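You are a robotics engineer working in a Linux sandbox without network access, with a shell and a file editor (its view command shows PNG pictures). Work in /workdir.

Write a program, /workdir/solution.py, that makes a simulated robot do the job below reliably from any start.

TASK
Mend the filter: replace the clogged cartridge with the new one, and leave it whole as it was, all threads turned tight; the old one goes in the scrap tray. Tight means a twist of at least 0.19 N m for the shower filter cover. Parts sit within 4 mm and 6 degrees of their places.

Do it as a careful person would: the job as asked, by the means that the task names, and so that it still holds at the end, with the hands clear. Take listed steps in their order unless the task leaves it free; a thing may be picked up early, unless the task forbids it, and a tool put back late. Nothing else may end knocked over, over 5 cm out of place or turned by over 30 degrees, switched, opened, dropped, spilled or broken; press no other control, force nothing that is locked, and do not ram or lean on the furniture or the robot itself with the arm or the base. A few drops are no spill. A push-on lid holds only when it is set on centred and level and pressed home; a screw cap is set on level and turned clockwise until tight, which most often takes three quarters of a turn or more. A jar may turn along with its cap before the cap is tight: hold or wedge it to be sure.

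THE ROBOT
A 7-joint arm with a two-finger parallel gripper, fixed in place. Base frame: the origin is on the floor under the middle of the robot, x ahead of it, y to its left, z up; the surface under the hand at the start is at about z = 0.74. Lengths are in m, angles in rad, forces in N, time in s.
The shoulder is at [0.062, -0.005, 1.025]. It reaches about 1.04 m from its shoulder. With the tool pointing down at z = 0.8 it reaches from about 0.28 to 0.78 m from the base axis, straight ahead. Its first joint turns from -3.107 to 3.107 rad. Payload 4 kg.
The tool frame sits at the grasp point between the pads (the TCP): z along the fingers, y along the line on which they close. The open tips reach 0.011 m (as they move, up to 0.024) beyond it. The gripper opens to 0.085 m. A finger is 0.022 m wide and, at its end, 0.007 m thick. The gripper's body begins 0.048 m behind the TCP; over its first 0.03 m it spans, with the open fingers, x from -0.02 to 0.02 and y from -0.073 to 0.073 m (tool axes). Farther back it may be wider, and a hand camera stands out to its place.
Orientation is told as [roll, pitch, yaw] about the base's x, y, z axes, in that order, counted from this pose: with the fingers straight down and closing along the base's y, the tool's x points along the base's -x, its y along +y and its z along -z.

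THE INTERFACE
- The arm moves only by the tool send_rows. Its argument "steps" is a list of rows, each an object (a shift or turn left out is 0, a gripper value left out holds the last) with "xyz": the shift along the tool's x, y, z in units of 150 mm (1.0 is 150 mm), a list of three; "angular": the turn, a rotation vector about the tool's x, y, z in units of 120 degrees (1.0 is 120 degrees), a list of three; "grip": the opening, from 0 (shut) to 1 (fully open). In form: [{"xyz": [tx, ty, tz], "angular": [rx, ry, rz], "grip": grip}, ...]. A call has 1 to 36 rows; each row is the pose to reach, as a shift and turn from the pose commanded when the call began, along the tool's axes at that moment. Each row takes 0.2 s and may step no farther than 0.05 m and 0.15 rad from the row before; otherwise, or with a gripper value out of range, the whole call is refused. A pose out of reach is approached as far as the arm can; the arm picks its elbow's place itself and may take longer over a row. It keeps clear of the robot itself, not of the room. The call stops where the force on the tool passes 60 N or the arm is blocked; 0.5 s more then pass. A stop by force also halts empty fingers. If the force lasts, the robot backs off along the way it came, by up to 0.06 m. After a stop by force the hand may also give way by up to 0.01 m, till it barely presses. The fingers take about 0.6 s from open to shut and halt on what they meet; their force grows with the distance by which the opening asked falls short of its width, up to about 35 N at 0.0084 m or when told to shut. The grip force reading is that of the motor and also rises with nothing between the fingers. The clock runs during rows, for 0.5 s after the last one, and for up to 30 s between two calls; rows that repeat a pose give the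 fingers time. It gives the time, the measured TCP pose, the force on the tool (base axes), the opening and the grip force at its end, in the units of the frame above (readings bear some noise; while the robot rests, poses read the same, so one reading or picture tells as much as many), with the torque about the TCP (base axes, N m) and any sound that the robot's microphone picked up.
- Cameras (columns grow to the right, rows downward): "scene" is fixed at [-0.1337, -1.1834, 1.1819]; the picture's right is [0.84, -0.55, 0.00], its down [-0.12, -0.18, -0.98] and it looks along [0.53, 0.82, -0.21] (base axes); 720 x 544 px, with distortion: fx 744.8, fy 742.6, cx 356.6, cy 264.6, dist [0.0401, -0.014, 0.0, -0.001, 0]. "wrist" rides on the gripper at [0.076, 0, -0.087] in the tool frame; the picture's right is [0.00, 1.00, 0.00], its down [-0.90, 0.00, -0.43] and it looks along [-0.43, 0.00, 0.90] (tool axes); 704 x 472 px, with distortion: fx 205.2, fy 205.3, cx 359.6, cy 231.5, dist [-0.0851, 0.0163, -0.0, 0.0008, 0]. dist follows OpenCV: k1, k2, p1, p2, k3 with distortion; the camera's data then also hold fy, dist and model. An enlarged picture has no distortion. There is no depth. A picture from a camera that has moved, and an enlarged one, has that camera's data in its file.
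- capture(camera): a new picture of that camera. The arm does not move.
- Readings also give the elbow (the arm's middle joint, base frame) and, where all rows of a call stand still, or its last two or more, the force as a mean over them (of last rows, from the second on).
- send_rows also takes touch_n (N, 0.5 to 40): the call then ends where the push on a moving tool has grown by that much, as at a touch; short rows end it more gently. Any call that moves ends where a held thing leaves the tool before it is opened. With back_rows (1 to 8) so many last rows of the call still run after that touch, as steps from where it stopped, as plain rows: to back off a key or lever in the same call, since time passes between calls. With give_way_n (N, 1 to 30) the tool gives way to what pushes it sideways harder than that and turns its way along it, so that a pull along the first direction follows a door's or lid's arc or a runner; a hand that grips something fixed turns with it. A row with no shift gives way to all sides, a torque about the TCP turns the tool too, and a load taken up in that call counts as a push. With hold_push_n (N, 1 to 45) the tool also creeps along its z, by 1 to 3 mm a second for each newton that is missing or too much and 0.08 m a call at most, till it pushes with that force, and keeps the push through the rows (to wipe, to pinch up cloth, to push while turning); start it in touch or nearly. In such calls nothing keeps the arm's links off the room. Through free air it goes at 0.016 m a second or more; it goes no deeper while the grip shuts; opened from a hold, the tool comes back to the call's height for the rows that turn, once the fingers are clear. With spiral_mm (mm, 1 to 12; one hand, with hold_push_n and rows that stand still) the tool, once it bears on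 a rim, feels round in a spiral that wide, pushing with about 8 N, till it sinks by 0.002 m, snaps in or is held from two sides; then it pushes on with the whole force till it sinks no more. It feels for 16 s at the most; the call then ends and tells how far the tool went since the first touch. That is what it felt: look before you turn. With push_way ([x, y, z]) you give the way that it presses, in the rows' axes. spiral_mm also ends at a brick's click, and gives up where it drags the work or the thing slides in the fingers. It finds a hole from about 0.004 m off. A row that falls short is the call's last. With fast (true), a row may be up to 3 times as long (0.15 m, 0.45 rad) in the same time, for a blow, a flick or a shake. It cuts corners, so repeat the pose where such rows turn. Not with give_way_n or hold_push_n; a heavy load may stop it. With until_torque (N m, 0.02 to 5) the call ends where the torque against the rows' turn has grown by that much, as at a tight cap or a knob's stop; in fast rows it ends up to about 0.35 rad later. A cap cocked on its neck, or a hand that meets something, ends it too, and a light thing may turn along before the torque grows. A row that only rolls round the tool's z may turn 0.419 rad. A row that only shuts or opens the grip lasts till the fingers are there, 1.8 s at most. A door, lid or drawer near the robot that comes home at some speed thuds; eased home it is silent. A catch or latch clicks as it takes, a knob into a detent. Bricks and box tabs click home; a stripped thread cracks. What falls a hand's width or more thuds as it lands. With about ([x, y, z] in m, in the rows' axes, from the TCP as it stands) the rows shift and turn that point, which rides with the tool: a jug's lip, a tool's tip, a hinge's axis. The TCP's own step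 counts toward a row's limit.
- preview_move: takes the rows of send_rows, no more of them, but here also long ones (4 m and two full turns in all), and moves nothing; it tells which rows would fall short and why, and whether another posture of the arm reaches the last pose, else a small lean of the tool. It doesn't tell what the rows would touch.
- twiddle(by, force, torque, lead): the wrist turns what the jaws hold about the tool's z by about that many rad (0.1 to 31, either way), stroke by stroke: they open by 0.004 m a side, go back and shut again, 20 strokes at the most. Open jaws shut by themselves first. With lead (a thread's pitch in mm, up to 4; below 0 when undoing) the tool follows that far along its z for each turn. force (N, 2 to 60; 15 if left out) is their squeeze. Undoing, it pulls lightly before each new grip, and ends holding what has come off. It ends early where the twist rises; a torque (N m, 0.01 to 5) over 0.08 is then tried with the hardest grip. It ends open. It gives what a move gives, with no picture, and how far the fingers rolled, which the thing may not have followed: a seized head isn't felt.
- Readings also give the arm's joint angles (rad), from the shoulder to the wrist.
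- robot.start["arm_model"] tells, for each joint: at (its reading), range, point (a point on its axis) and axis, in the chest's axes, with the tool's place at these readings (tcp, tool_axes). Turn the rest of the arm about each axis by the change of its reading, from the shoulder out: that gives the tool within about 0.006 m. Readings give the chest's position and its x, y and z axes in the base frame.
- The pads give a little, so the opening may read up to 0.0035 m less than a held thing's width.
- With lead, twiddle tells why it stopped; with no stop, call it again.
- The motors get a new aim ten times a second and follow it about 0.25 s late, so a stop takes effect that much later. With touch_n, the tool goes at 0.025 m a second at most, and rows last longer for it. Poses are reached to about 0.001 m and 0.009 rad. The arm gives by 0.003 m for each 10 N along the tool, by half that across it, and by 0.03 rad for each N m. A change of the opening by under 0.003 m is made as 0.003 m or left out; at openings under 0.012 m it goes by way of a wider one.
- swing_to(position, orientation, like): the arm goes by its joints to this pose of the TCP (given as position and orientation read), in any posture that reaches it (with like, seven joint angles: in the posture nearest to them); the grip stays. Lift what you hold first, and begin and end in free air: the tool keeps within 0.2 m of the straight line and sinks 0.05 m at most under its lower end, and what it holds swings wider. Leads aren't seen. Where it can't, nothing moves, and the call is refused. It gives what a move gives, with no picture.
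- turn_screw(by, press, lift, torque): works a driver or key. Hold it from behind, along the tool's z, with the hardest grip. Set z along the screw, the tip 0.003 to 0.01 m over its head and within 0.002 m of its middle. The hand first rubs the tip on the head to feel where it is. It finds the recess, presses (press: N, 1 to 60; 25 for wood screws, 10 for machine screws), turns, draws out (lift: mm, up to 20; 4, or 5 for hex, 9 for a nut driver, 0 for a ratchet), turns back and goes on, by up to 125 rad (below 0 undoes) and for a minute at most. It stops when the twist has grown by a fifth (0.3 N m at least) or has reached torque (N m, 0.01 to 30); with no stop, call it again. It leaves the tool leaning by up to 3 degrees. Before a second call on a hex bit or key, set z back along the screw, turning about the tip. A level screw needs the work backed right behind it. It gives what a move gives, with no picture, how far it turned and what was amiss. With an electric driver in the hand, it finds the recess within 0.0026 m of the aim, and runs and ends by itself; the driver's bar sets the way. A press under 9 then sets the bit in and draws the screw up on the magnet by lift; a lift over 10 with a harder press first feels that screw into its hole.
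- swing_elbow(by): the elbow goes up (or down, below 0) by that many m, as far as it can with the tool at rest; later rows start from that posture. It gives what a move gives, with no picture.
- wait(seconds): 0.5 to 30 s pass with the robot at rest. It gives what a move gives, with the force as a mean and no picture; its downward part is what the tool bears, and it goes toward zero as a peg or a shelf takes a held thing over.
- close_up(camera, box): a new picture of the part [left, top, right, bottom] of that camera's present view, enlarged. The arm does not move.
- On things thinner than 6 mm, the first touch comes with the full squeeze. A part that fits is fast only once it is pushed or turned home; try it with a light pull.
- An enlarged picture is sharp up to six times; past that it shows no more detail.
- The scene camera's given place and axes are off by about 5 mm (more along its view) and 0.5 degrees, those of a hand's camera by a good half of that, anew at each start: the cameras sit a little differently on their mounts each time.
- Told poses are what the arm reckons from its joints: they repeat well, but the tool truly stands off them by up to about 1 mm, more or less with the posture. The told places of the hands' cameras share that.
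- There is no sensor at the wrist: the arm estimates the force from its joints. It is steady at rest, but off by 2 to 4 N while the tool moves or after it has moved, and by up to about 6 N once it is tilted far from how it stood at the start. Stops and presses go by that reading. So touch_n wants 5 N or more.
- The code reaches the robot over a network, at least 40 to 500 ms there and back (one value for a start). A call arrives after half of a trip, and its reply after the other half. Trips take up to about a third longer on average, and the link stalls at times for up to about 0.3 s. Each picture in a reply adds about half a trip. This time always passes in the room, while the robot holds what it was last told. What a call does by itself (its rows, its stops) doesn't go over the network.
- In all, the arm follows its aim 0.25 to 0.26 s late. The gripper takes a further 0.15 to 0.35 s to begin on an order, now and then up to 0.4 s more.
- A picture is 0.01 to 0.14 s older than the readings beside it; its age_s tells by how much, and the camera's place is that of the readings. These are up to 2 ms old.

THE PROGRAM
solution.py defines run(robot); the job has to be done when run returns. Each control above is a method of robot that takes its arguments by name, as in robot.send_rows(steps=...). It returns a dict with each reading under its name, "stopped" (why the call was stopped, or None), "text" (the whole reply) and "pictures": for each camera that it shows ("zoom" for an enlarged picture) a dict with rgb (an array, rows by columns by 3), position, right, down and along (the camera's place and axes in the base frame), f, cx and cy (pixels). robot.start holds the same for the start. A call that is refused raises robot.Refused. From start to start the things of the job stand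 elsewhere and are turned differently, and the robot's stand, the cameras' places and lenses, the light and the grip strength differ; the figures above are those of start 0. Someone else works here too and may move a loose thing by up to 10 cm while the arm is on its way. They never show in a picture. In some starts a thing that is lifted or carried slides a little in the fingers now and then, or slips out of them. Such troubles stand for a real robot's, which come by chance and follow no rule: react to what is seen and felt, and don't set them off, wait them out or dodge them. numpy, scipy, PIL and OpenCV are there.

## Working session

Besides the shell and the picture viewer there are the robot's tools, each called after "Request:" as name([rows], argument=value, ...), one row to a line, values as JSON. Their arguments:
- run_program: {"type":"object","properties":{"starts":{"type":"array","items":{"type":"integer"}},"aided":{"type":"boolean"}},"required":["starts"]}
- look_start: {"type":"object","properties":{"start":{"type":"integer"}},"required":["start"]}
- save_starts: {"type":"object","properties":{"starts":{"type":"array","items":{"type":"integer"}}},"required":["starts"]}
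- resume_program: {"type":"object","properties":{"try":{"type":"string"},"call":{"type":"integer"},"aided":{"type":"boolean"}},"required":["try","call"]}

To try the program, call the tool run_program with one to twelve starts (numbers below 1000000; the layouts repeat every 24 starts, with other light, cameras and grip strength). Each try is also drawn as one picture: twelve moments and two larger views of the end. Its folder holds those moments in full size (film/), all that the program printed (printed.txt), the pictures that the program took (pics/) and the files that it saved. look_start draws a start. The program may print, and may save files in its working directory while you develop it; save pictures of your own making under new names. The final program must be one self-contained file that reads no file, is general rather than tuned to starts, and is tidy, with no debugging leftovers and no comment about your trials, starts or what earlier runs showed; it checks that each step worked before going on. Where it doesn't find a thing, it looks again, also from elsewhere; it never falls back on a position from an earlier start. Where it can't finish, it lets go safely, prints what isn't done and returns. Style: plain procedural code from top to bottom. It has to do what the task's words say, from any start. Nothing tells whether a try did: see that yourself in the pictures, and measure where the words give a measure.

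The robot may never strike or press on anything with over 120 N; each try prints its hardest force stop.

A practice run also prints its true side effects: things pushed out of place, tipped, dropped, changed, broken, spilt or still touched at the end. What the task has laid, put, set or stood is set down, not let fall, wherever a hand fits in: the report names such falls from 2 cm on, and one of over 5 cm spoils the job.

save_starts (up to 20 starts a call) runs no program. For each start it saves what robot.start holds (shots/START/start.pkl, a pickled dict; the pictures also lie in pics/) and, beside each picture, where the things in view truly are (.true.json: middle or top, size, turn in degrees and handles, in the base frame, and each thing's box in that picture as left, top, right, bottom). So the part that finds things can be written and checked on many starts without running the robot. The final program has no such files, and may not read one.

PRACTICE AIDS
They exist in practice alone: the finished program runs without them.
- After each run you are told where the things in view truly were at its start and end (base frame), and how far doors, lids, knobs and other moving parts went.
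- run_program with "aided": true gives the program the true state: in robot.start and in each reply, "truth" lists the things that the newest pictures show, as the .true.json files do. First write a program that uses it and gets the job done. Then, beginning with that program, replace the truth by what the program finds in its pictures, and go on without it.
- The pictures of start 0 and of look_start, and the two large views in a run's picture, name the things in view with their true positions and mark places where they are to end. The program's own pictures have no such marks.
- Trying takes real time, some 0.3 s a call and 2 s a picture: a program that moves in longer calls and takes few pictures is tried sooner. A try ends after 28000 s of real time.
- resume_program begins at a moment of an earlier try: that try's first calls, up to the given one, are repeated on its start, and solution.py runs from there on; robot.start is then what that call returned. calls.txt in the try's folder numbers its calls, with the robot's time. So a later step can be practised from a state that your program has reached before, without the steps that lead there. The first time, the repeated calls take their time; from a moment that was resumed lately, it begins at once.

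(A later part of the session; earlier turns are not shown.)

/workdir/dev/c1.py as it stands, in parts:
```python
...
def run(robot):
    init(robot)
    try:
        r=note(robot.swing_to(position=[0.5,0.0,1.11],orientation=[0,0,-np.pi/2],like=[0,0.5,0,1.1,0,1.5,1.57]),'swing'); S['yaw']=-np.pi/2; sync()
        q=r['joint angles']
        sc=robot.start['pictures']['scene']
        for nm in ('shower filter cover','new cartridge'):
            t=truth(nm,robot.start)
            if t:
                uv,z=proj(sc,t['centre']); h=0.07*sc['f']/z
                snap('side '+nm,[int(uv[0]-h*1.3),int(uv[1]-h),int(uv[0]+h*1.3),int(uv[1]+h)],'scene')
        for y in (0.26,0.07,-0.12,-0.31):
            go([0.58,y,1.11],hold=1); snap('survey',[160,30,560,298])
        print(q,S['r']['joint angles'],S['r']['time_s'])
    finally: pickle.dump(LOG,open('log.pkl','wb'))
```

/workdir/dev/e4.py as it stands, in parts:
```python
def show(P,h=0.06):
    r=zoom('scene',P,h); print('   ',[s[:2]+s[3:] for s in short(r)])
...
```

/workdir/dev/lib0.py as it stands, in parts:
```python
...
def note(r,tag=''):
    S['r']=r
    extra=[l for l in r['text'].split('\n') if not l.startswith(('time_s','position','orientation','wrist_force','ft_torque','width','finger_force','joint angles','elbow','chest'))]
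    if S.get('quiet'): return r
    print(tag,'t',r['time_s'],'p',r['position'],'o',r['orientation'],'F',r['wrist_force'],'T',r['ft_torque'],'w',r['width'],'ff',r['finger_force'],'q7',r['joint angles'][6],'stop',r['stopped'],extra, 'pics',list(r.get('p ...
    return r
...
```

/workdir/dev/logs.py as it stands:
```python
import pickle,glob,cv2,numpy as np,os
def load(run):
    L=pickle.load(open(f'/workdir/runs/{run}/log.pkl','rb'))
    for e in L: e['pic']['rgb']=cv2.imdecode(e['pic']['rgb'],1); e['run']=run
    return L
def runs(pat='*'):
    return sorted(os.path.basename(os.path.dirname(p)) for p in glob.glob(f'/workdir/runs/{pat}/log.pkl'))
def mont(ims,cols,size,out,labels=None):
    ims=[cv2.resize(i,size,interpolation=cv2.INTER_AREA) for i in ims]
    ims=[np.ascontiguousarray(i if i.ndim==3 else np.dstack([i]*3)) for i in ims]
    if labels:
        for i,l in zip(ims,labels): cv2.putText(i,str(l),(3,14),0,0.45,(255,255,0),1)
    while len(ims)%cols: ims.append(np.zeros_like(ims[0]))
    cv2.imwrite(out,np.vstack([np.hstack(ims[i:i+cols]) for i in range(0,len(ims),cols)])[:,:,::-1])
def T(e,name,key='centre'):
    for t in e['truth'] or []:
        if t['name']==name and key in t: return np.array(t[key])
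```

View /tmp/m.png

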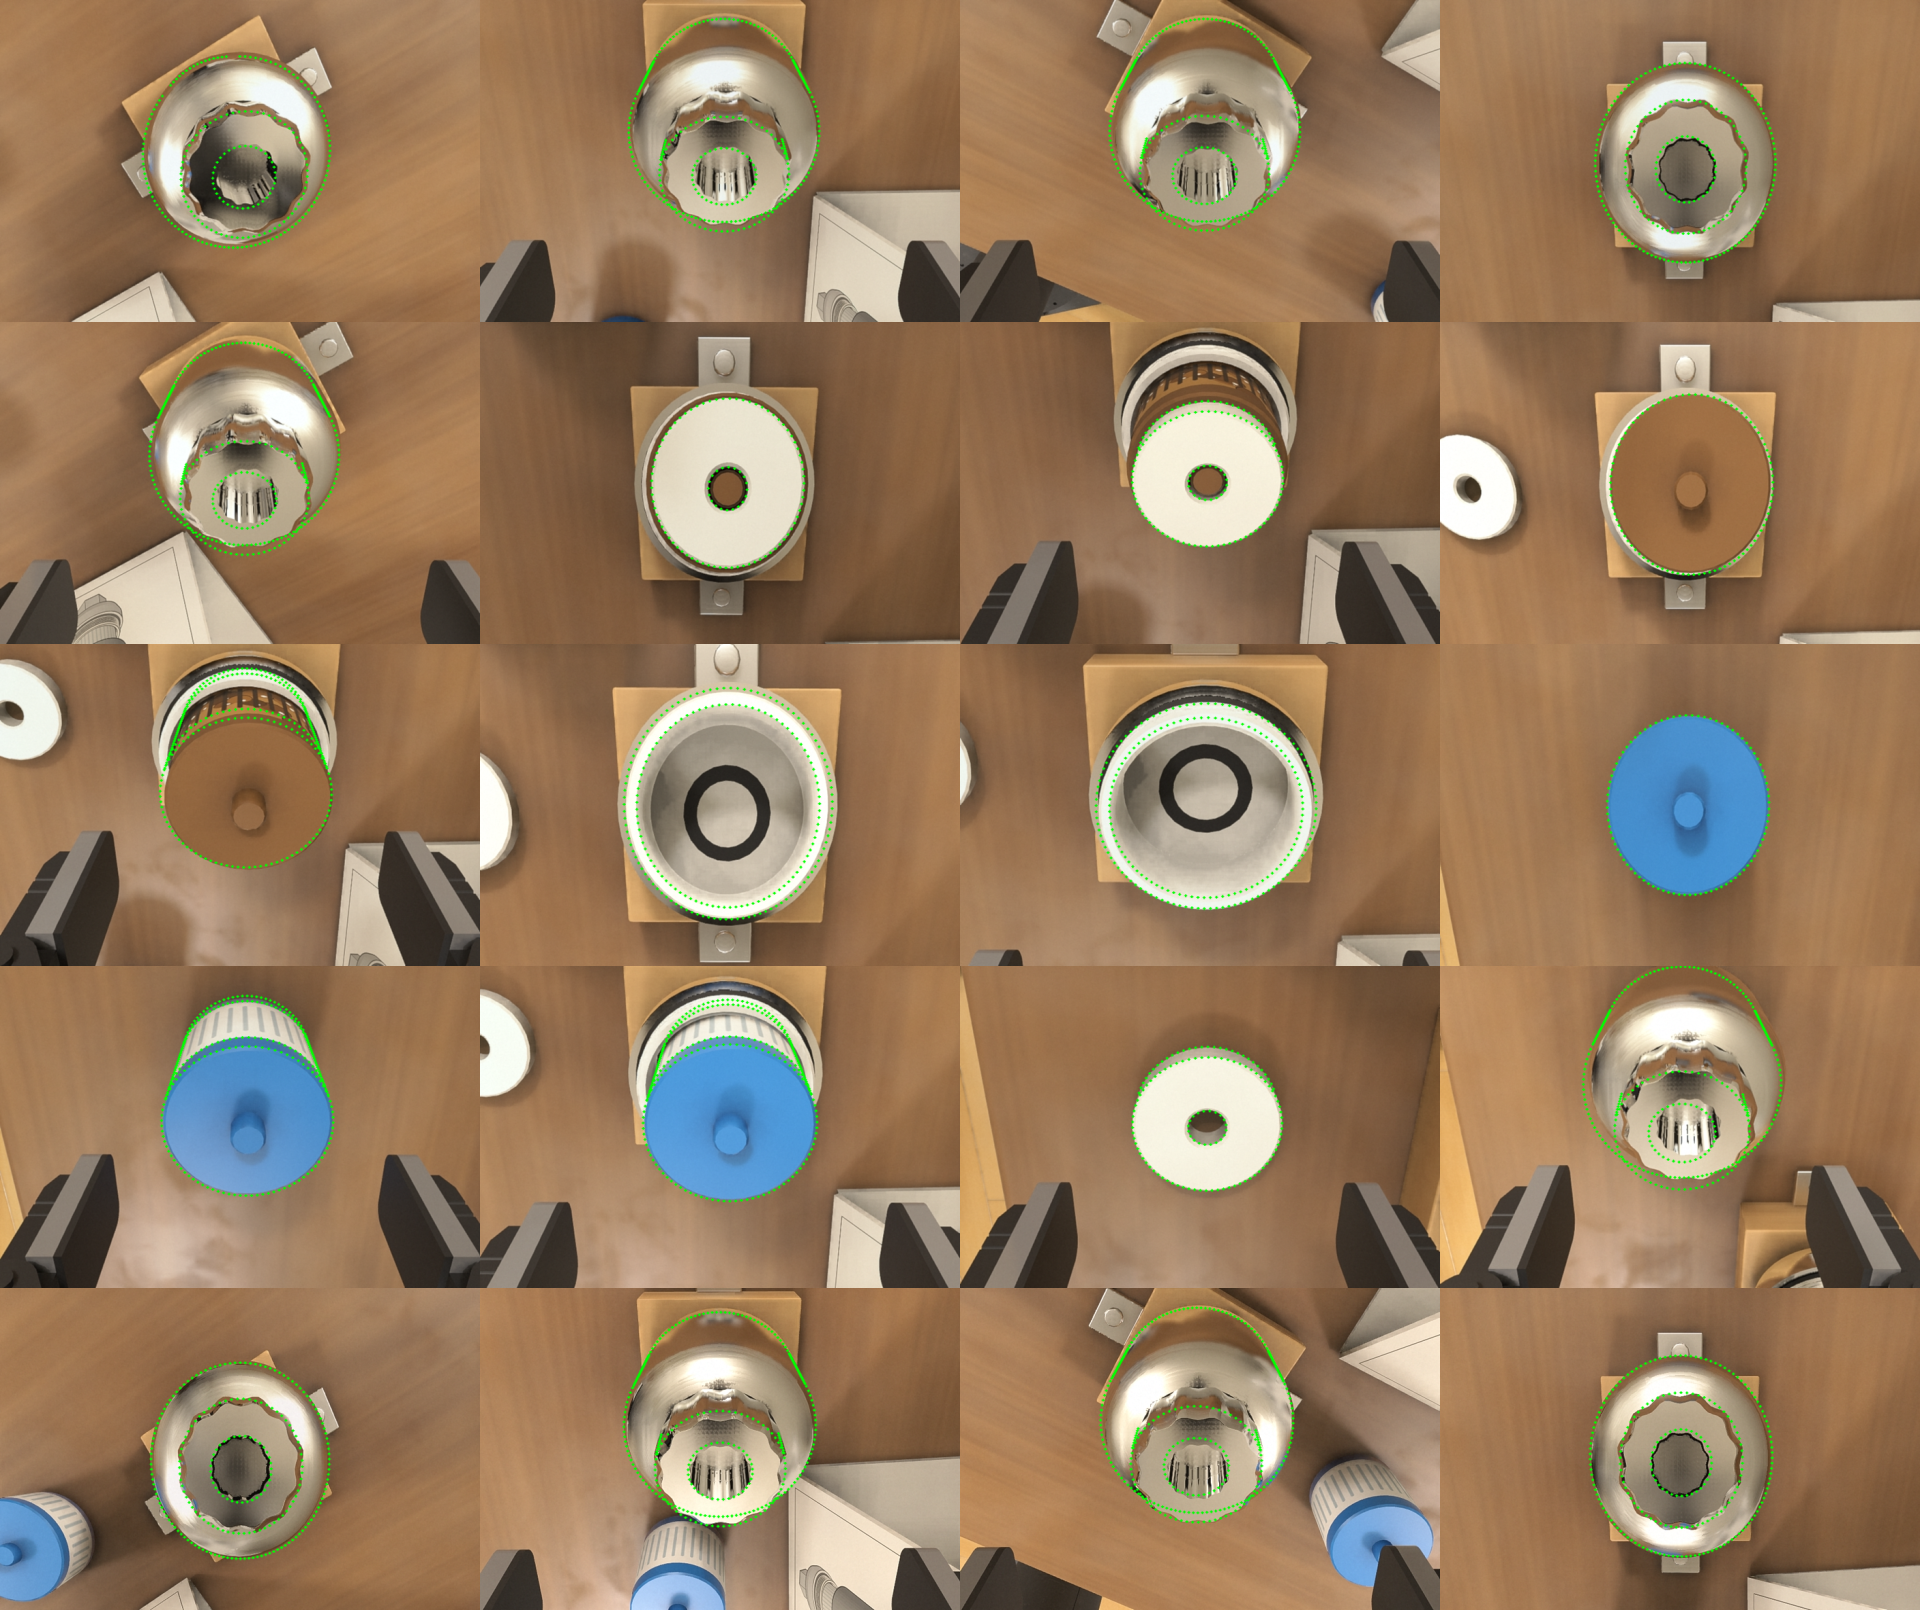

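```bash
cd /workdir && cat > dev/vis.py <<'E'
import itertools, math, cv2, numpy as np
from scipy.optimize import least_squares
from scipy.spatial.transform import Rotation
UP = np.array([0.0, 0.0, 1.0])
UPRIGHT = np.eye(3)
BENCH = 0.74
def rim(radius, height, face=0, wall=1, flutes=0.0, squareness=2):
    """Points, tangents and the normals of the two faces that meet along a closed edge."""
    angle = np.linspace(0, 2 * np.pi, round(2 * np.pi * radius / 0.001), endpoint=False)
    out = np.stack([np.cos(angle), np.sin(angle), 0 * angle], 1)
    size = (radius + flutes * np.cos(12 * angle)) / np.linalg.norm(out, squareness, axis=1)
    points = out * size[:, None] + height * UP
    return np.stack([points, np.roll(points, -1, 0) - np.roll(points, 1, 0), wall * out, 0 * out + face * UP], 1)
def cover(r0=0.0212,a0=0.0007,r1=0.010,a1=0.0004,R=0.037,hs=-0.038,ro=0.015,H=0.083,blur=0.0004):
    return dict(name="cover", radius=0.037, height=0.083, blur=blur,
    rims=np.concatenate([rim(r0, 0, 1, flutes=a0), rim(r1, 0, 1, 0, flutes=a1), rim(R, -H, -1)]),
    wall=(R, hs, -H), shoulder=ro)
def cart(R=0.0268,h1=-0.008,h2=-0.051,H=0.059,rs=0.005):
    return dict(name="new cartridge", radius=0.027, height=0.059,
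    rims=np.concatenate([rim(R,0,1),rim(R,h1),rim(R,h2),rim(R,-H,-1)]), wall=(R, 0.0, -H))
def pad(R=0.0235,r=0.006,H=0.01):
    return dict(name="pad", radius=0.0235, height=0.01, rims=np.concatenate([rim(R,0,1),rim(R,-H,-1),rim(r,0,1,0)]))
COVER=cover(); NEW=cart(); PAD=pad()

def make_view(picture):
    axes = np.array([picture["right"], picture["down"], picture["along"]])
    light = np.log(picture["rgb"].astype(np.float32) + 12)
    return dict(told_eye=np.array(picture["position"]), told_axes=axes, f=picture["f"], centre=np.array([picture["cx"], picture["cy"]]),
                light=light, edges={})

MOUNT = np.zeros(6)
def camera(view, mount=MOUNT):
    return view["told_eye"] + mount[:3] @ view["told_axes"], Rotation.from_rotvec(mount[3:]).as_matrix() @ view["told_axes"]

def pixels(view, rays):
    return rays[..., :2] / np.maximum(rays[..., 2:], 1e-3) * view["f"] + view["centre"]

def project(view, points, mount=MOUNT):
    eye, axes = camera(view, mount)
    return pixels(view, (points - eye) @ axes.T)

def sample(image, where):
    where = where.astype(np.float32)
    return cv2.remap(image, where[..., 0], where[..., 1], cv2.INTER_LINEAR, borderMode=cv2.BORDER_CONSTANT)

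def edge_field(view, blur):
    """Edge strength (0 to 1) and doubled edge direction, at a blur given in pixels."""
    blur = max(1.0, 2 ** (round(2 * math.log2(blur)) / 2))
    if blur not in view["edges"]:
        smooth = cv2.GaussianBlur(view["light"], (0, 0), blur)
        gx, gy = (cv2.Sobel(smooth, -1, *way, scale=blur / 8) for way in ((1, 0), (0, 1)))
        field = np.dstack([(gx * gx - gy * gy).mean(2), (2 * gx * gy).mean(2)])
        peak = cv2.dilate(np.hypot(field[..., 0], field[..., 1]), np.ones((2 * round(1.5 * blur) + 1,) * 2, np.uint8))
        view["edges"][blur] = field / (peak + 0.03 ** 2)[..., None]
    return view["edges"][blur]

def outline(part, eyes, stride):
    """The part's edges as seen from eyes given in its own frame: rays, tangents and which of them show."""
    points, tangents, wall, face = part["rims"][::stride].transpose(1, 0, 2)
    rays = points - eyes[:, None]
    pieces = [(rays, tangents, ((rays * wall).sum(2) < 0) | ((rays * face).sum(2) < 0))]
    if "wall" in part:
        radius, high, low = part["wall"]
        heights = np.arange(low, high, 0.001 * stride)[:, None] * UP
        apart = np.hypot(eyes[:, :1], eyes[:, 1:2]) + 1e-6
        for side in (-1, 1):
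            angle = np.arctan2(eyes[:, 1:2], eyes[:, :1]) + side * np.arccos(np.minimum(radius / apart, 1))
            rays = radius * np.dstack([np.cos(angle), np.sin(angle), 0 * angle]) + heights - eyes[:, None]
            pieces.append((rays, UP, np.broadcast_to(apart > 1.5 * radius, rays.shape[:2])))
    if "shoulder" in part:
        points, tangents, out, _ = rim(radius, high)[::stride].transpose(1, 0, 2)
        to_eye = eyes[:, None] - (points - part["shoulder"] * out)
        across, above = (to_eye * out).sum(2), to_eye[..., 2]
        slope = np.arctan2(above, across) - np.arccos(np.minimum(part["shoulder"] / np.hypot(across, above), 1))
        normals = np.cos(slope)[..., None] * out + np.sin(slope)[..., None] * UP
        pieces.append((part["shoulder"] * normals - to_eye, tangents, (slope > 0) & (slope < 0.6)))
    return [np.concatenate(piece, 1) for piece in zip(*[(rays, np.cross(tangents, rays), seen) for rays, tangents, seen in pieces])]

def match(part, views, tops, turns, blur):
    tops = np.atleast_2d(tops)
    turns = np.broadcast_to(turns, (len(tops), 3, 3))
    if len(tops) > 2000:
        return np.concatenate([match(part, views, tops[i:i + 2000], turns[i:i + 2000], blur) for i in range(0, len(tops), 2000)])
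    total, count = 0, 0
    for view in views:
        eye, axes = camera(view)
        rays, normals, seen = outline(part, ((eye - tops)[:, None] @ turns)[:, 0], math.ceil(blur / 0.0004))
        to_camera = (axes @ turns).transpose(0, 2, 1)
        where, normals = pixels(view, rays @ to_camera), normals @ to_camera
        height, width = view["light"].shape[:2]
        share = (seen & (where > 0).all(2) & (where < (width, height)).all(2)) / np.maximum(seen.sum(1, keepdims=True),1)
        field = sample(edge_field(view, blur * view["f"] / np.linalg.norm(tops.mean(0) - eye)), where)
        x, y = normals[..., 0], normals[..., 1]
        total += ((field[..., 0] * (x * x - y * y) + field[..., 1] * 2 * x * y) / (x * x + y * y + 1e-30) * share).sum(1)
        count += share.sum(1)
    return total / np.maximum(count, min(len(views), 1.5))

LEVEL = np.eye(6)[[0,1,5]]
def square(centre, half, step):
    offsets = np.arange(-round(half / step), round(half / step) + 1) * step
    return centre + np.array([(x, y, 0) for x in offsets for y in offsets])

def refine(part, views, top, turn, freedoms, step=0.002):
    moves = np.array(list(itertools.product((0, -1, 1), repeat=len(freedoms)))) @ freedoms
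    for _ in range(60):
        turns = Rotation.from_rotvec(moves[:, 3:] * step / 0.025).as_matrix() @ turn
        tops = top + moves[:, :3] * step
        scores = match(part, views, tops, turns, max(step * 0.75, part.get("blur", 0.0004)))
        best = scores.argmax()
        top, turn = tops[best], turns[best]
        if best == 0:
            step /= 2
            if step < 0.0001:
                break
    return top, turn, scores[best]

def spin(a): return Rotation.from_rotvec(a*UP).as_matrix()
def locate(part, views, guess, half=0.016):
    tops = square(guess, half, 0.002); out=[]
    for a in (np.radians([0,10,20]) if "shoulder" in part else [0]):
        out.append(refine(part, views, tops[match(part, views, tops, spin(a), 0.0015).argmax()], spin(a), LEVEL if "shoulder" in part else LEVEL[:2], 0.001))
    return max(out,key=lambda o:o[2])

def calibrate(part, views, top):
    for half in (0.016, 0.006):
        marks = [project(view, locate(part, [view], top, half)[0]) for view in views]
        def misfit(x):
            point = np.array([x[6], x[7], top[2]])
            errors = [(project(view, point, x[:6]) - mark) / view["f"] * np.linalg.norm(point - view["told_eye"]) / 0.0003
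                      for view, mark in zip(views, marks)]
            return np.concatenate(errors + [x[:3] / 0.003, x[3:6] / 0.005])
        fit = least_squares(misfit, np.r_[MOUNT, top[:2]], loss="soft_l1", x_scale=0.001)
        MOUNT[:] = fit.x[:6]
        top = np.r_[fit.x[6:], top[2]]
    return top, fit.fun[:-6] * 0.3

def draw(part, view, top, turn, rgb):
    im = rgb.copy(); eye,axes=camera(view)
    rays, n, s = outline(part, ((eye-top)@turn)[None], 2)
    w=pixels(view,rays[0]@turn.T@axes.T)
    for p in w[s[0]]: cv2.circle(im, (int(p[0]*16), int(p[1]*16)), 24, (0, 255, 0), -1, cv2.LINE_AA, 4)
    return im
E
cat > /tmp/t3.py <<'E'
import sys,time; sys.path.insert(0,'/workdir/dev')
from logs import *; from vis import *
np.set_printoptions(precision=1,suppress=True,linewidth=200)
# mount per run from pad/cartridge views with truth
D={}
for r in runs('018*'):
    L=load(r); MOUNT[:]=0; obs=[]
    for e in L:
        k={'top pad':(PAD,'sediment pad'),'pre sediment pad':(PAD,'sediment pad'),'top new':(NEW,'new cartridge'),'pre new cartridge':(NEW,'new cartridge'),'hand new cartridge':(NEW,'new cartridge'),'hand sediment pad':(PAD,'sediment pad'),'pre padon':(PAD,'sediment pad')}.get(e['tag'])
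        if not k or T(e,k[1]) is None or np.linalg.norm(T(e,k[1])-e['p'])>0.2: continue
        tr=T(e,k[1]); z=tr[2]+(0.0258 if k[0] is NEW else 0.005)
        if abs(z-0.799)<0.001: z=0.799
        obs.append((k[0],make_view(e['pic']),np.r_[tr[:2],z],e['tag']))
    if len(obs)<6: continue
    for it in range(3):
        F=[refine(p,[v],locate(p,[v],t,0.008)[0],UPRIGHT,np.eye(6)[:3],0.001) for p,v,t,_ in obs]
        loc=[]
        for (p,v,t,_),f in zip(obs,F): eye,ax=camera(v); loc.append(ax@(f[0]-eye))
        def mis(x):
            o=[]
            for (p,v,t,_),l in zip(obs,loc): eye,ax=camera(v,x); o.append((ax@(t-eye)-l)/[0.0005,0.0005,0.001])
            return np.concatenate(o+[x[:3]/0.003,x[3:]/0.005])
        fit=least_squares(mis,MOUNT.copy(),loss='soft_l1',x_scale=0.001); MOUNT[:]=fit.x
    print(r,MOUNT[:3]*1000,np.degrees(MOUNT[3:])); print('   ',[(o[3][:7],np.round(x,1).tolist()) for o,x in zip(obs,fit.fun[:-6].reshape(-1,3)*[0.5,0.5,1])])
    D[r]=MOUNT.copy()
pickle.dump(D,open('/tmp/mounts.pkl','wb'))
E
python3 /tmp/t3.py
```

```text
018_start10 [-1.5  2.1  5. ] [-0.1 -0.   0.1]
    [('top pad', [0.0, -1.8, 1.2]), ('pre sed', [0.2, -0.3, 0.5]), ('hand se', [-0.6, 0.7, -0.5]), ('top new', [-0.2, -0.7, -0.1]), ('pre new', [-0.1, 0.2, -0.3]), ('hand ne', [0.1, 0.1, -1.5]), ('pre sed', [0.0, 0.4, 0.9]), ('hand se', [0.1, 0.7, -0.5]), ('pre pad', [0.1, -0.3, 0.7])]
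018_start3 [-1.9 -0.1  2.3] [-0.1  0.   0.1]
    [('top pad', [0.1, -1.0, 1.2]), ('pre sed', [0.3, 0.2, 0.9]), ('hand se', [0.3, 0.0, -0.7]), ('top new', [-0.4, -0.2, -0.4]), ('pre new', [-0.5, 0.4, -0.7]), ('hand ne', [-0.4, 0.6, -1.0]), ('pre sed', [-0.5, -0.2, 0.4]), ('hand se', [0.3, 0.2, -0.1]), ('pre pad', [0.8, -0.3, 1.2])]
018_start4 [0.4 1.8 0.2] [0.  0.1 0.1]
    [('top pad', [0.2, -1.0, 1.2]), ('pre sed', [0.3, 0.5, 0.7]), ('hand se', [0.1, 0.2, -0.8]), ('top new', [-0.3, -0.5, -0.8]), ('pre new', [-0.2, 0.2, -0.6]), ('pre sed', [-0.2, 0.1, 0.3]), ('hand se', [0.2, 0.0, 0.1])]
018_start5 [ 0.6 -2.8  4.7] [-0.   0.  -0.1]
    [('top pad', [0.0, -1.5, 1.5]), ('pre sed', [-0.1, 0.1, 0.9]), ('hand se', [-0.2, 0.4, -0.2]), ('top new', [0.3, -0.6, -0.2]), ('pre new', [0.3, 0.0, -0.7]), ('hand ne', [0.3, 0.4, -1.3]), ('pre sed', [-0.4, 0.1, 0.6]), ('hand se', [0.0, -0.1, -1.3]), ('pre pad', [-0.1, 0.0, 1.1])]
```

```bash
cd /workdir && cat > /tmp/t4.py <<'E'
import sys,time; sys.path.insert(0,'/workdir/dev')
from logs import *; from vis import *
np.set_printoptions(precision=1,suppress=True,linewidth=200)
D=pickle.load(open('/tmp/mounts.pkl','rb')); N='shower filter cover'
def fitshape(mk,par,steps,sel,name,dz):
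    obs=[]
    for r in D:
        for e in load(r):
            if sel(e) and T(e,name) is not None and np.linalg.norm(T(e,name)-e['p'])<0.2:
                t=T(e,name); z=t[2]+dz
                for zz in (0.869,0.823,0.799,0.841,0.75):
                    if abs(z-zz)<0.0012 and not e['tag'].startswith('hand'): z=zz
                obs.append([r,make_view(e['pic']),np.r_[t[:2],z],UPRIGHT,e])
    for it in range(3):
        P=mk(**par)
        for o in obs:
            MOUNT[:]=D[o[0]]; o[2],o[3],s=locate(P,[o[1]],o[2],0.002)
        def tot(par):
            P=mk(**par); s=0
            for o in obs: MOUNT[:]=D[o[0]]; s+=match(P,[o[1]],o[2],o[3],0.0004)[0]
            return s/len(obs)
        for k,st in steps.items():
            vals=par[k]+st*np.arange(-4,5); sc=[tot(dict(par,**{k:v})) for v in vals]; par[k]=vals[np.argmax(sc)]
        print({k:round(v*1000,2) for k,v in par.items()},max(sc))
    return obs,mk(**par)
obs,P=fitshape(cover,dict(r0=0.0212,a0=0.0007,r1=0.010,a1=0.0004,R=0.037,hs=-0.038,ro=0.015,H=0.083),dict(r0=.0002,a0=.0001,r1=.0002,a1=.0002,hs=.001,R=.0002,ro=.001,H=.001),lambda e:e['tag'] in('cover','pre '+N,'hand '+N),N,0.0415)
ims=[]
for o in obs[9:25]:
    MOUNT[:]=D[o[0]]; ims.append(draw(P,o[1],o[2],o[3],o[4]['pic']['rgb']))
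print([np.round((o[2]-T(o[4],N))[:2]*1000,1).tolist() for o in obs])
mont(ims,4,(480,322),'/tmp/m.png')
fitshape(cart,dict(R=0.0268,h1=-0.008,h2=-0.051,H=0.059),dict(R=.0001,h1=.0004,h2=.0005,H=.0005),lambda e:e['tag'] in('top new','pre new cartridge'),'new cartridge',0.0258)
fitshape(pad,dict(R=0.0235,r=0.006,H=0.01),dict(R=.0001,r=.0002,H=.0003),lambda e:e['tag'] in('top pad','pre sediment pad','hand sediment pad'),'sediment pad',0.005)
E
python3 /tmp/t4.py
```

```text
{'r0': np.float64(21.2), 'a0': np.float64(0.7), 'r1': np.float64(10.0), 'a1': np.float64(0.2), 'R': np.float64(37.0), 'hs': np.float64(-38.0), 'ro': np.float64(15.0), 'H': np.float64(83.0)} 0.31722899764869966
{'r0': np.float64(21.2), 'a0': np.float64(0.7), 'r1': np.float64(10.0), 'a1': np.float64(0.2), 'R': np.float64(37.0), 'hs': np.float64(-38.0), 'ro': np.float64(13.0), 'H': np.float64(83.0)} 0.3230113753887785
{'r0': np.float64(21.2), 'a0': np.float64(0.7), 'r1': np.float64(10.0), 'a1': np.float64(0.2), 'R': np.float64(37.0), 'hs': np.float64(-38.0), 'ro': np.float64(11.0), 'H': np.float64(83.0)} 0.3242505493120341
[[0.8, 0.3], [-0.4, -2.8], [-0.1, 0.1], [0.0, -0.5], [2.2, 0.6], [0.8, 2.1], [-0.5, -0.1], [-1.3, -4.8], [3.7, -1.6], [-1.0, -0.9], [-0.6, -3.1], [0.2, 0.9], [-0.1, -0.5], [-0.8, 0.0], [-0.4, 0.1], [-0.5, 1.4], [-1.8, -0.6], [1.4, 0.0], [0.8, 0.5], [0.5, -2.0], [-0.6, 0.1], [-0.1, -0.9], [0.3, 2.9], [1.1, 2.8], [0.0, 0.4], [1.2, -0.4], [0.0, 1.4], [-0.3, 1.9], [-0.2, -0.4], [0.6, 0.1], [1.8, 2.6], [0.1, 1.4], [0.2, 1.3], [0.3, 0.3]]
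{'R': np.float64(26.8), 'h1': np.float64(-8.0), 'h2': np.float64(-50.0), 'H': np.float64(57.0)} 0.8303598104643313
{'R': np.float64(26.8), 'h1': np.float64(-8.0), 'h2': np.float64(-50.0), 'H': np.float64(55.0)} 0.8388062340035728
{'R': np.float64(26.8), 'h1': np.float64(-8.0), 'h2': np.float64(-49.5), 'H': np.float64(53.0)} 0.841059819494496
{'R': np.float64(23.6), 'r': np.float64(6.2), 'H': np.float64(9.4)} 0.7086386109720887
{'R': np.float64(23.6), 'r': np.float64(6.2), 'H': np.float64(9.1)} 0.7199289811790253
{'R': np.float64(23.7), 'r': np.float64(6.2), 'H': np.float64(8.8)} 0.7343325437740422
```

View /tmp/m.png

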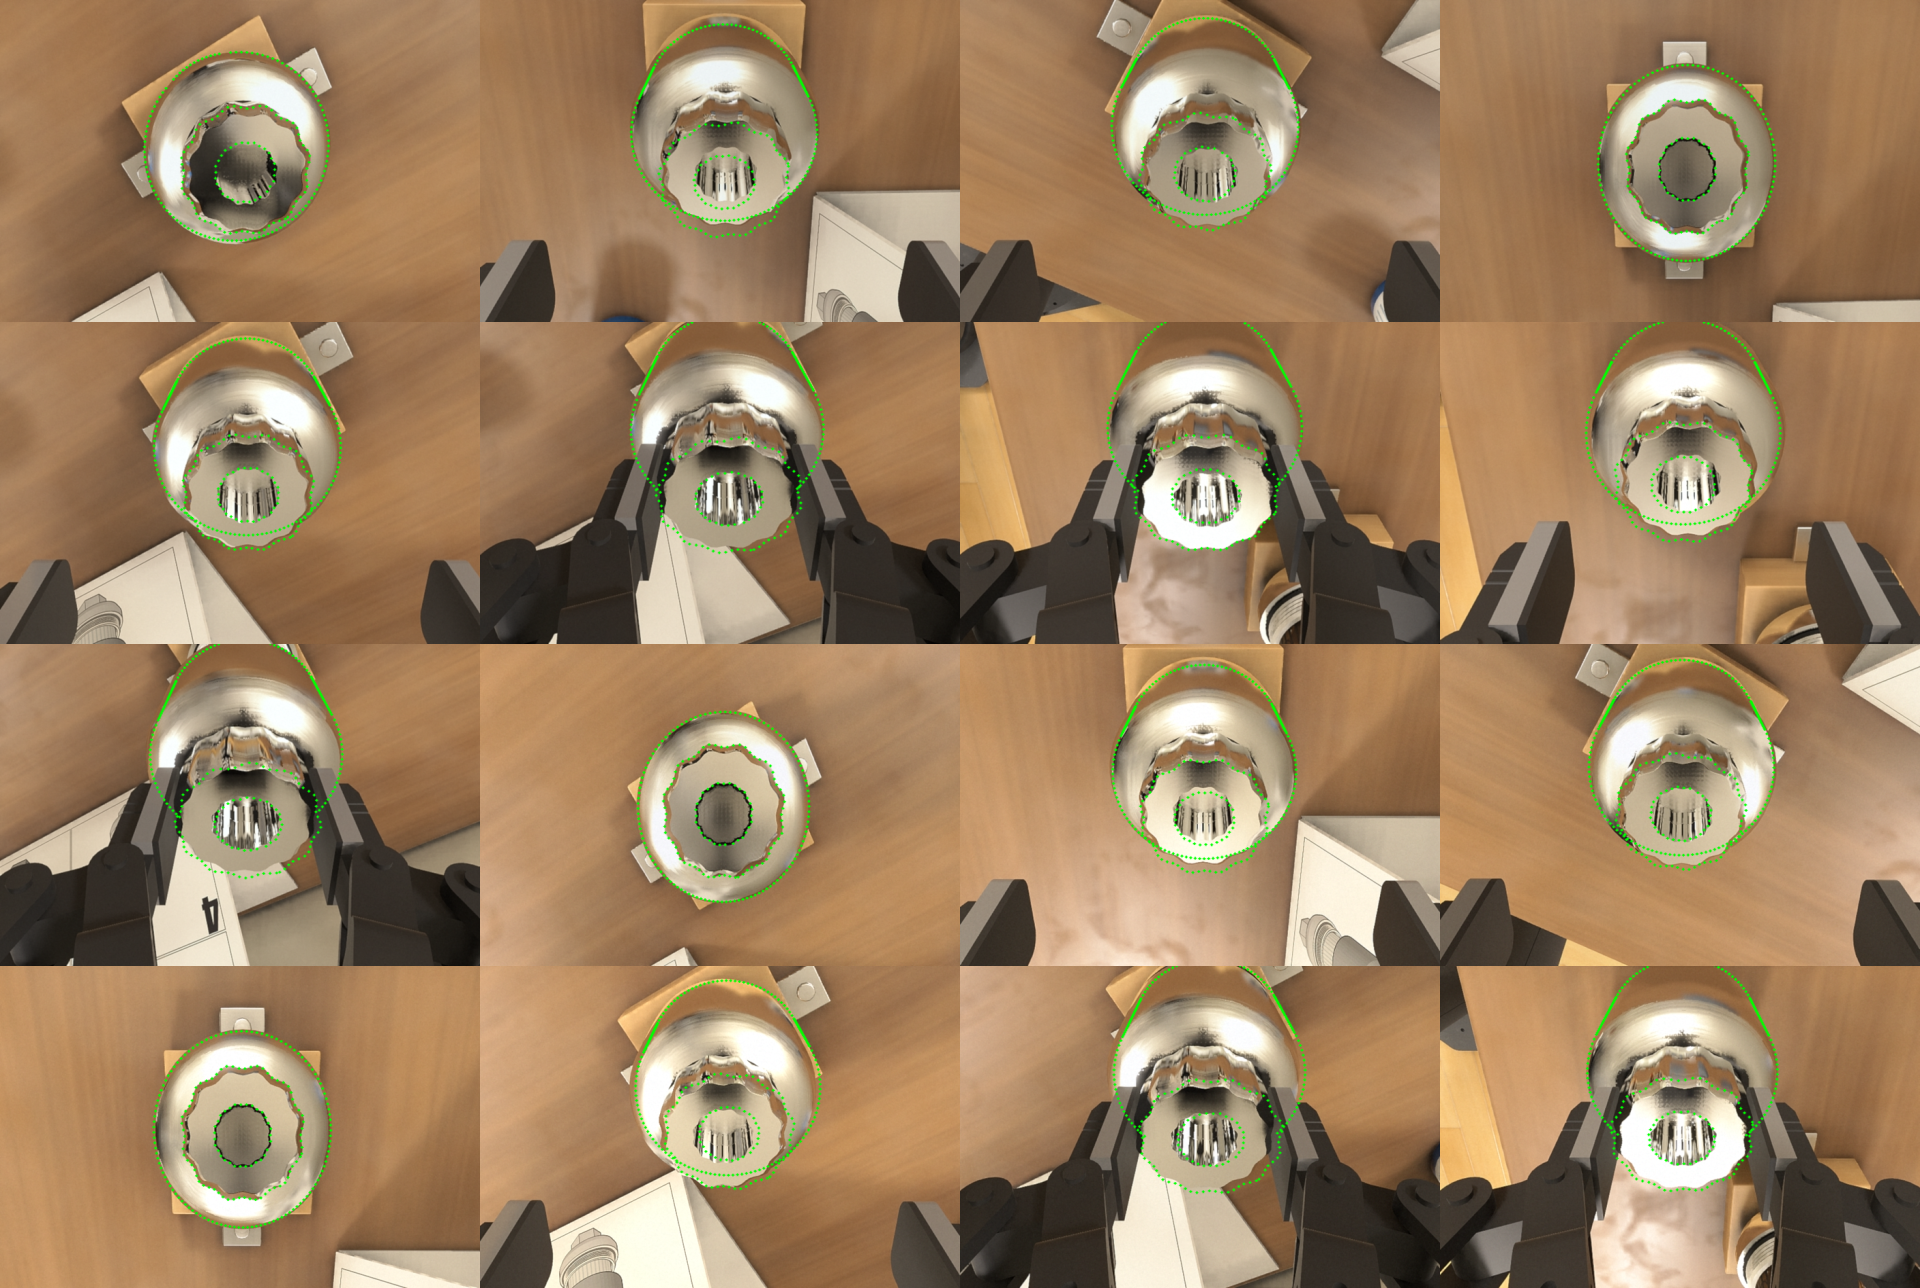

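```bash
cd /workdir && cat > /tmp/t5.py <<'E'
import sys,time; sys.path.insert(0,'/workdir/dev')
from logs import *; from vis import *
import vis
np.set_printoptions(precision=2,suppress=True,linewidth=220)
D=pickle.load(open('/tmp/mounts.pkl','rb')); N='shower filter cover'
obs=[]; ims=[]
for r in D:
    for e in load(r):
        if e['tag'] in('cover','pre '+N):
            t=T(e,N); z=0.869 if t[2]>0.8 else 0.823
            obs.append([r,make_view(e['pic']),np.r_[t[:2],z],np.radians(T(e,N,'yaw')),e])
def tot(P,ph=0,sel=None):
    s=[]
    for o in obs:
        MOUNT[:]=D[o[0]]; s.append(match(P,[o[1]],o[2],spin(o[3]+ph),0.0004)[0])
    return np.mean(s)
# rectified top plane pictures
g=np.arange(-0.04,0.04,0.0002); X,Y=np.meshgrid(g,-g)
for o in obs[6:12]:
    MOUNT[:]=D[o[0]]; im=sample(o[4]['pic']['rgb'],project(o[1],o[2]+np.dstack([X,Y,0*X])))
    for rr in (0.01,0.02): cv2.circle(im,(200,200),int(rr/0.0002),(0,255,0),1)
    ims.append(im)
mont(ims,3,(600,600),'/tmp/m.png')
print('phase',[round(tot(dict(rims=rim(0.0205,0,1,flutes=0.0007)),np.radians(p)),2) for p in range(0,30,3)])
for h in (0,-0.001,-0.002,-0.003,-0.018,-0.019,-0.020,-0.021):
    print(h,np.array([tot(dict(rims=rim(r,h,1 if h>-0.01 else 0,flutes=0.0007))) for r in np.arange(0.018,0.0235,0.0005)]))
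for a in (0,0.0003,0.0006):print('hole',np.array([tot(dict(rims=rim(r,0,1,0,flutes=a))) for r in np.arange(0.009,0.0115,0.00025)]))
e0=rim(0.01,0)[:0]
for R in (0.036,0.0365,0.037,0.0375):
    print('wall',R,round(tot(dict(rims=e0,wall=(R,-0.04,-0.083))),2),'bottom',np.array([tot(dict(rims=rim(R,h,-1))) for h in np.arange(-0.078,-0.092,-0.001)]))
for ro in (0.006,0.01,0.015,0.02,0.03):
    print('sh',ro,np.array([tot(dict(rims=e0,wall=(0.037,h,h-0.0005),shoulder=ro)) for h in np.arange(-0.03,-0.05,-0.002)]))
E
python3 /tmp/t5.py
```

```text
phase [np.float64(0.14), np.float64(0.16), np.float64(0.18), np.float64(0.2), np.float64(0.22), np.float64(0.24), np.float64(0.22), np.float64(0.21), np.float64(0.19), np.float64(0.16)]
0 [0.06 0.07 0.07 0.09 0.13 0.14 0.11 0.09 0.1  0.1  0.08 0.07]
-0.001 [0.04 0.07 0.08 0.1  0.12 0.13 0.12 0.11 0.12 0.11 0.08 0.07]
-0.002 [0.04 0.06 0.08 0.11 0.12 0.12 0.12 0.12 0.13 0.12 0.1  0.08]
-0.003 [0.04 0.06 0.08 0.1  0.11 0.12 0.12 0.12 0.13 0.14 0.12 0.09]
-0.018 [0.09 0.08 0.07 0.07 0.06 0.05 0.06 0.1  0.11 0.09 0.08 0.07]
-0.019 [0.08 0.07 0.07 0.06 0.06 0.06 0.08 0.11 0.11 0.09 0.08 0.06]
-0.02 [0.07 0.07 0.06 0.06 0.07 0.08 0.1  0.11 0.11 0.09 0.07 0.06]
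-0.021 [0.06 0.06 0.05 0.06 0.08 0.1  0.11 0.12 0.11 0.08 0.07 0.05]
hole [ 0.14  0.2   0.25  0.26  0.25  0.22  0.18  0.12  0.06  0.02 -0.01]
hole [ 0.12  0.16  0.18  0.18  0.17  0.15  0.13  0.09  0.06  0.02 -0.01]
hole [0.08 0.09 0.08 0.08 0.08 0.07 0.06 0.06 0.04 0.02 0.01]
wall 0.036 0.1 bottom [0.16 0.16 0.17 0.17 0.17 0.17 0.18 0.18 0.18 0.19 0.19 0.19 0.2  0.2 ]
wall 0.0365 0.13 bottom [0.17 0.17 0.17 0.18 0.18 0.18 0.18 0.18 0.18 0.19 0.19 0.19 0.18 0.18]
wall 0.037 0.22 bottom [0.18 0.18 0.18 0.18 0.18 0.19 0.19 0.19 0.19 0.19 0.19 0.19 0.19 0.19]
wall 0.0375 0.25 bottom [0.2  0.2  0.21 0.21 0.21 0.21 0.21 0.21 0.21 0.21 0.22 0.23 0.24 0.25]
sh 0.006 [0.14 0.21 0.27 0.28 0.28 0.26 0.23 0.23 0.22 0.21 0.19]
sh 0.01 [0.13 0.18 0.27 0.28 0.28 0.26 0.24 0.23 0.22 0.21 0.2 ]
sh 0.015 [0.1  0.16 0.23 0.3  0.28 0.26 0.24 0.23 0.23 0.21 0.2 ]
sh 0.02 [0.08 0.14 0.2  0.3  0.3  0.27 0.25 0.24 0.24 0.22 0.21]
sh 0.03 [0.06 0.09 0.14 0.22 0.33 0.31 0.25 0.24 0.25 0.24 0.21]
```

View /tmp/m.png

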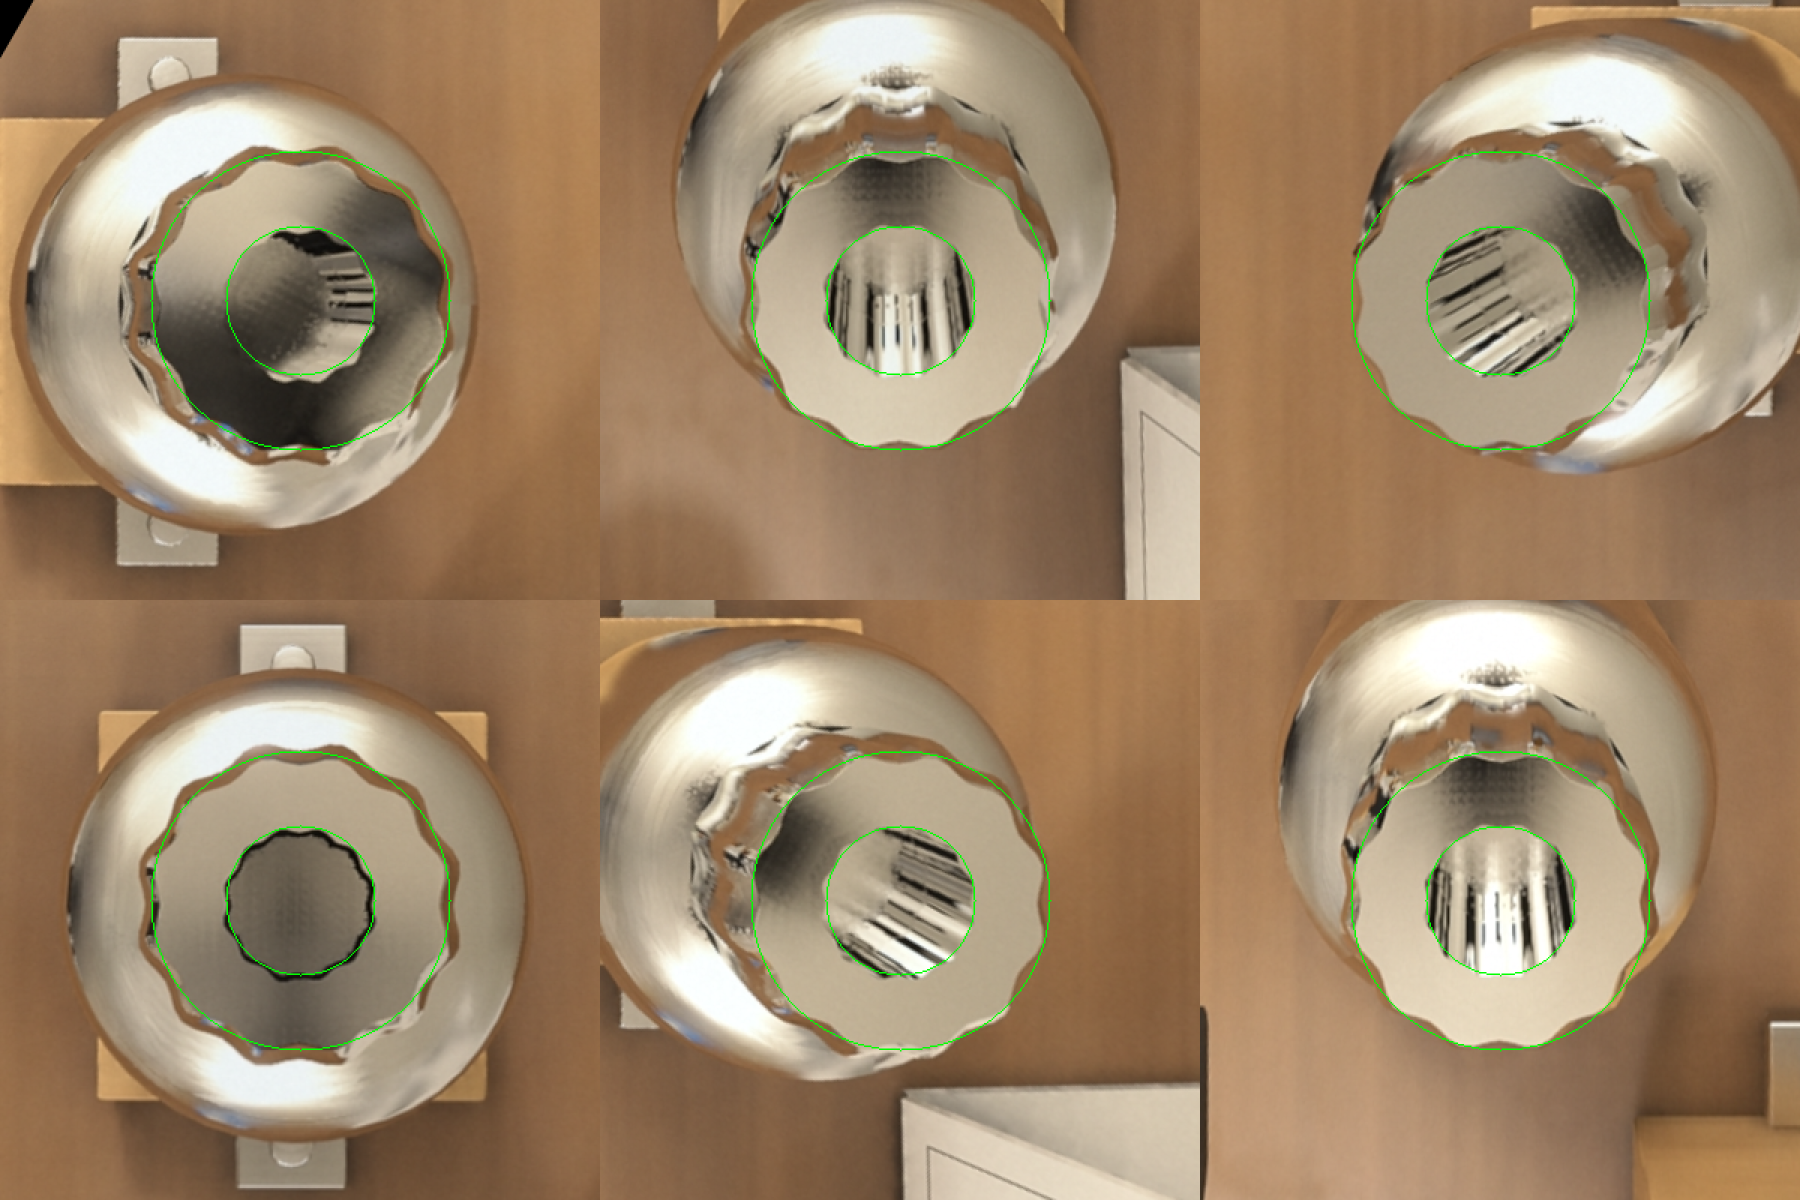

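```bash
cd /workdir && cat > /tmp/t6.py <<'E'
exec(open('/tmp/t5.py').read().split('# rectified')[0])
ph=np.radians(15)
for a in (0.0004,0.0006,0.0008):print('top',a,np.array([tot(dict(rims=rim(r,0,1,flutes=a)),ph) for r in np.arange(0.0185,0.0206,0.00025)]))
for a in (0.0002,0.0003,0.0004):print('hole',np.array([tot(dict(rims=rim(r,0,1,0,flutes=a)),ph) for r in np.arange(0.009,0.011,0.00025)]))
for h in (-0.002,-0.003,-0.004,-0.017,-0.019,-0.021):
    print(h,np.array([tot(dict(rims=rim(r,h,1 if h>-0.01 else 0,flutes=0.0007)),ph) for r in np.arange(0.020,0.0235,0.0005)]))
top=np.concatenate([rim(0.0195,0,1,flutes=0.0006),rim(0.0099,0,1,0,flutes=0.0003)])
M={'top':dict(rims=top),'top+sh':dict(rims=top,wall=(0.0373,-0.037,-0.083),shoulder=0.018),
 'all':dict(rims=np.concatenate([top,rim(0.0373,-0.083,-1)]),wall=(0.0373,-0.037,-0.083),shoulder=0.018),
 '2top':dict(rims=np.concatenate([top,top,rim(0.0373,-0.083,-1)]),wall=(0.0373,-0.037,-0.083),shoulder=0.018)}
for r in D:
    for e in load(r):
        if e['tag']=='hand '+N: t=T(e,N); obs.append([r,make_view(e['pic']),t+[0,0,0.0415],0,e])
for k,P in M.items():
    E=[];Sx=[]
    for o in obs:
        MOUNT[:]=D[o[0]]; tops=square(o[2]+[0.003,-0.002,0],0.012,0.002); out=[]
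        for a in np.radians([0,10,20]): out.append(refine(P,[o[1]],tops[match(P,[o[1]],tops,spin(a),0.0012).argmax()],spin(a),LEVEL,0.001))
        p,R,s=max(out,key=lambda x:x[2]); E.append(np.linalg.norm(p-o[2])*1000); Sx.append(s)
    print(k,np.round(E,1),'\n   s',np.percentile(Sx,[0,10,50,100]))
E
python3 /tmp/t6.py
```

```text
top 0.0004 [0.15 0.25 0.33 0.37 0.36 0.3  0.25 0.23 0.23]
top 0.0006 [0.15 0.25 0.34 0.39 0.37 0.31 0.25 0.23 0.23]
top 0.0008 [0.15 0.24 0.33 0.37 0.36 0.31 0.26 0.24 0.24]
hole [0.15 0.2  0.26 0.29 0.28 0.25 0.2  0.13]
hole [0.15 0.2  0.26 0.29 0.28 0.25 0.2  0.13]
hole [0.15 0.19 0.25 0.28 0.28 0.25 0.2  0.13]
-0.002 [0.26 0.32 0.31 0.26 0.19 0.11 0.07]
-0.003 [0.21 0.27 0.32 0.3  0.24 0.14 0.08]
-0.004 [0.19 0.2  0.26 0.29 0.28 0.2  0.11]
-0.017 [0.17 0.25 0.24 0.17 0.12 0.12 0.13]
-0.019 [0.23 0.22 0.16 0.13 0.11 0.13 0.1 ]
-0.021 [0.18 0.15 0.12 0.13 0.11 0.1  0.07]
top [0.8 0.3 0.8 0.4 0.2 0.3 0.8 0.1 0.3 0.7 0.5 0.  0.8 0.  0.7 1.  0.5 1.2 0.5 1.2 0.6 1.2 0.5 0.9 0.6 0.3 0.2 0.2 0.8 1.  0.6 1.2 0.3 2. ] 
   s [0.33 0.35 0.48 0.59]
top+sh [0.6 0.1 0.8 0.4 0.3 0.3 0.8 0.5 0.4 0.7 0.5 0.3 0.7 0.1 0.8 0.9 0.8 1.1 0.4 1.4 0.4 1.  0.5 8.6 0.7 5.5 5.  0.1 0.8 5.7 0.3 1.3 0.1 5.7] 
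   s [0.18 0.22 0.43 0.5 ]
all [ 0.6  0.1  0.7  0.4  0.3  0.3  0.8  0.5  0.3  0.7  0.5  0.4  0.7  0.2  1.   0.9  0.8  1.1  0.3  1.4  0.4  1.2  0.8  5.1  0.7 10.3  0.3  0.1  0.8  0.7  0.3  1.3  0.2  1.5] 
   s [0.18 0.32 0.41 0.5 ]
2top [0.7 0.1 0.8 0.4 0.3 0.3 0.8 0.4 0.2 0.7 0.5 0.2 0.8 0.1 0.8 1.  0.6 1.2 0.4 1.3 0.5 1.2 0.6 0.5 0.7 0.5 0.3 0.1 0.8 0.6 0.5 1.3 0.1 1.7] 
   s [0.27 0.32 0.42 0.53]
```

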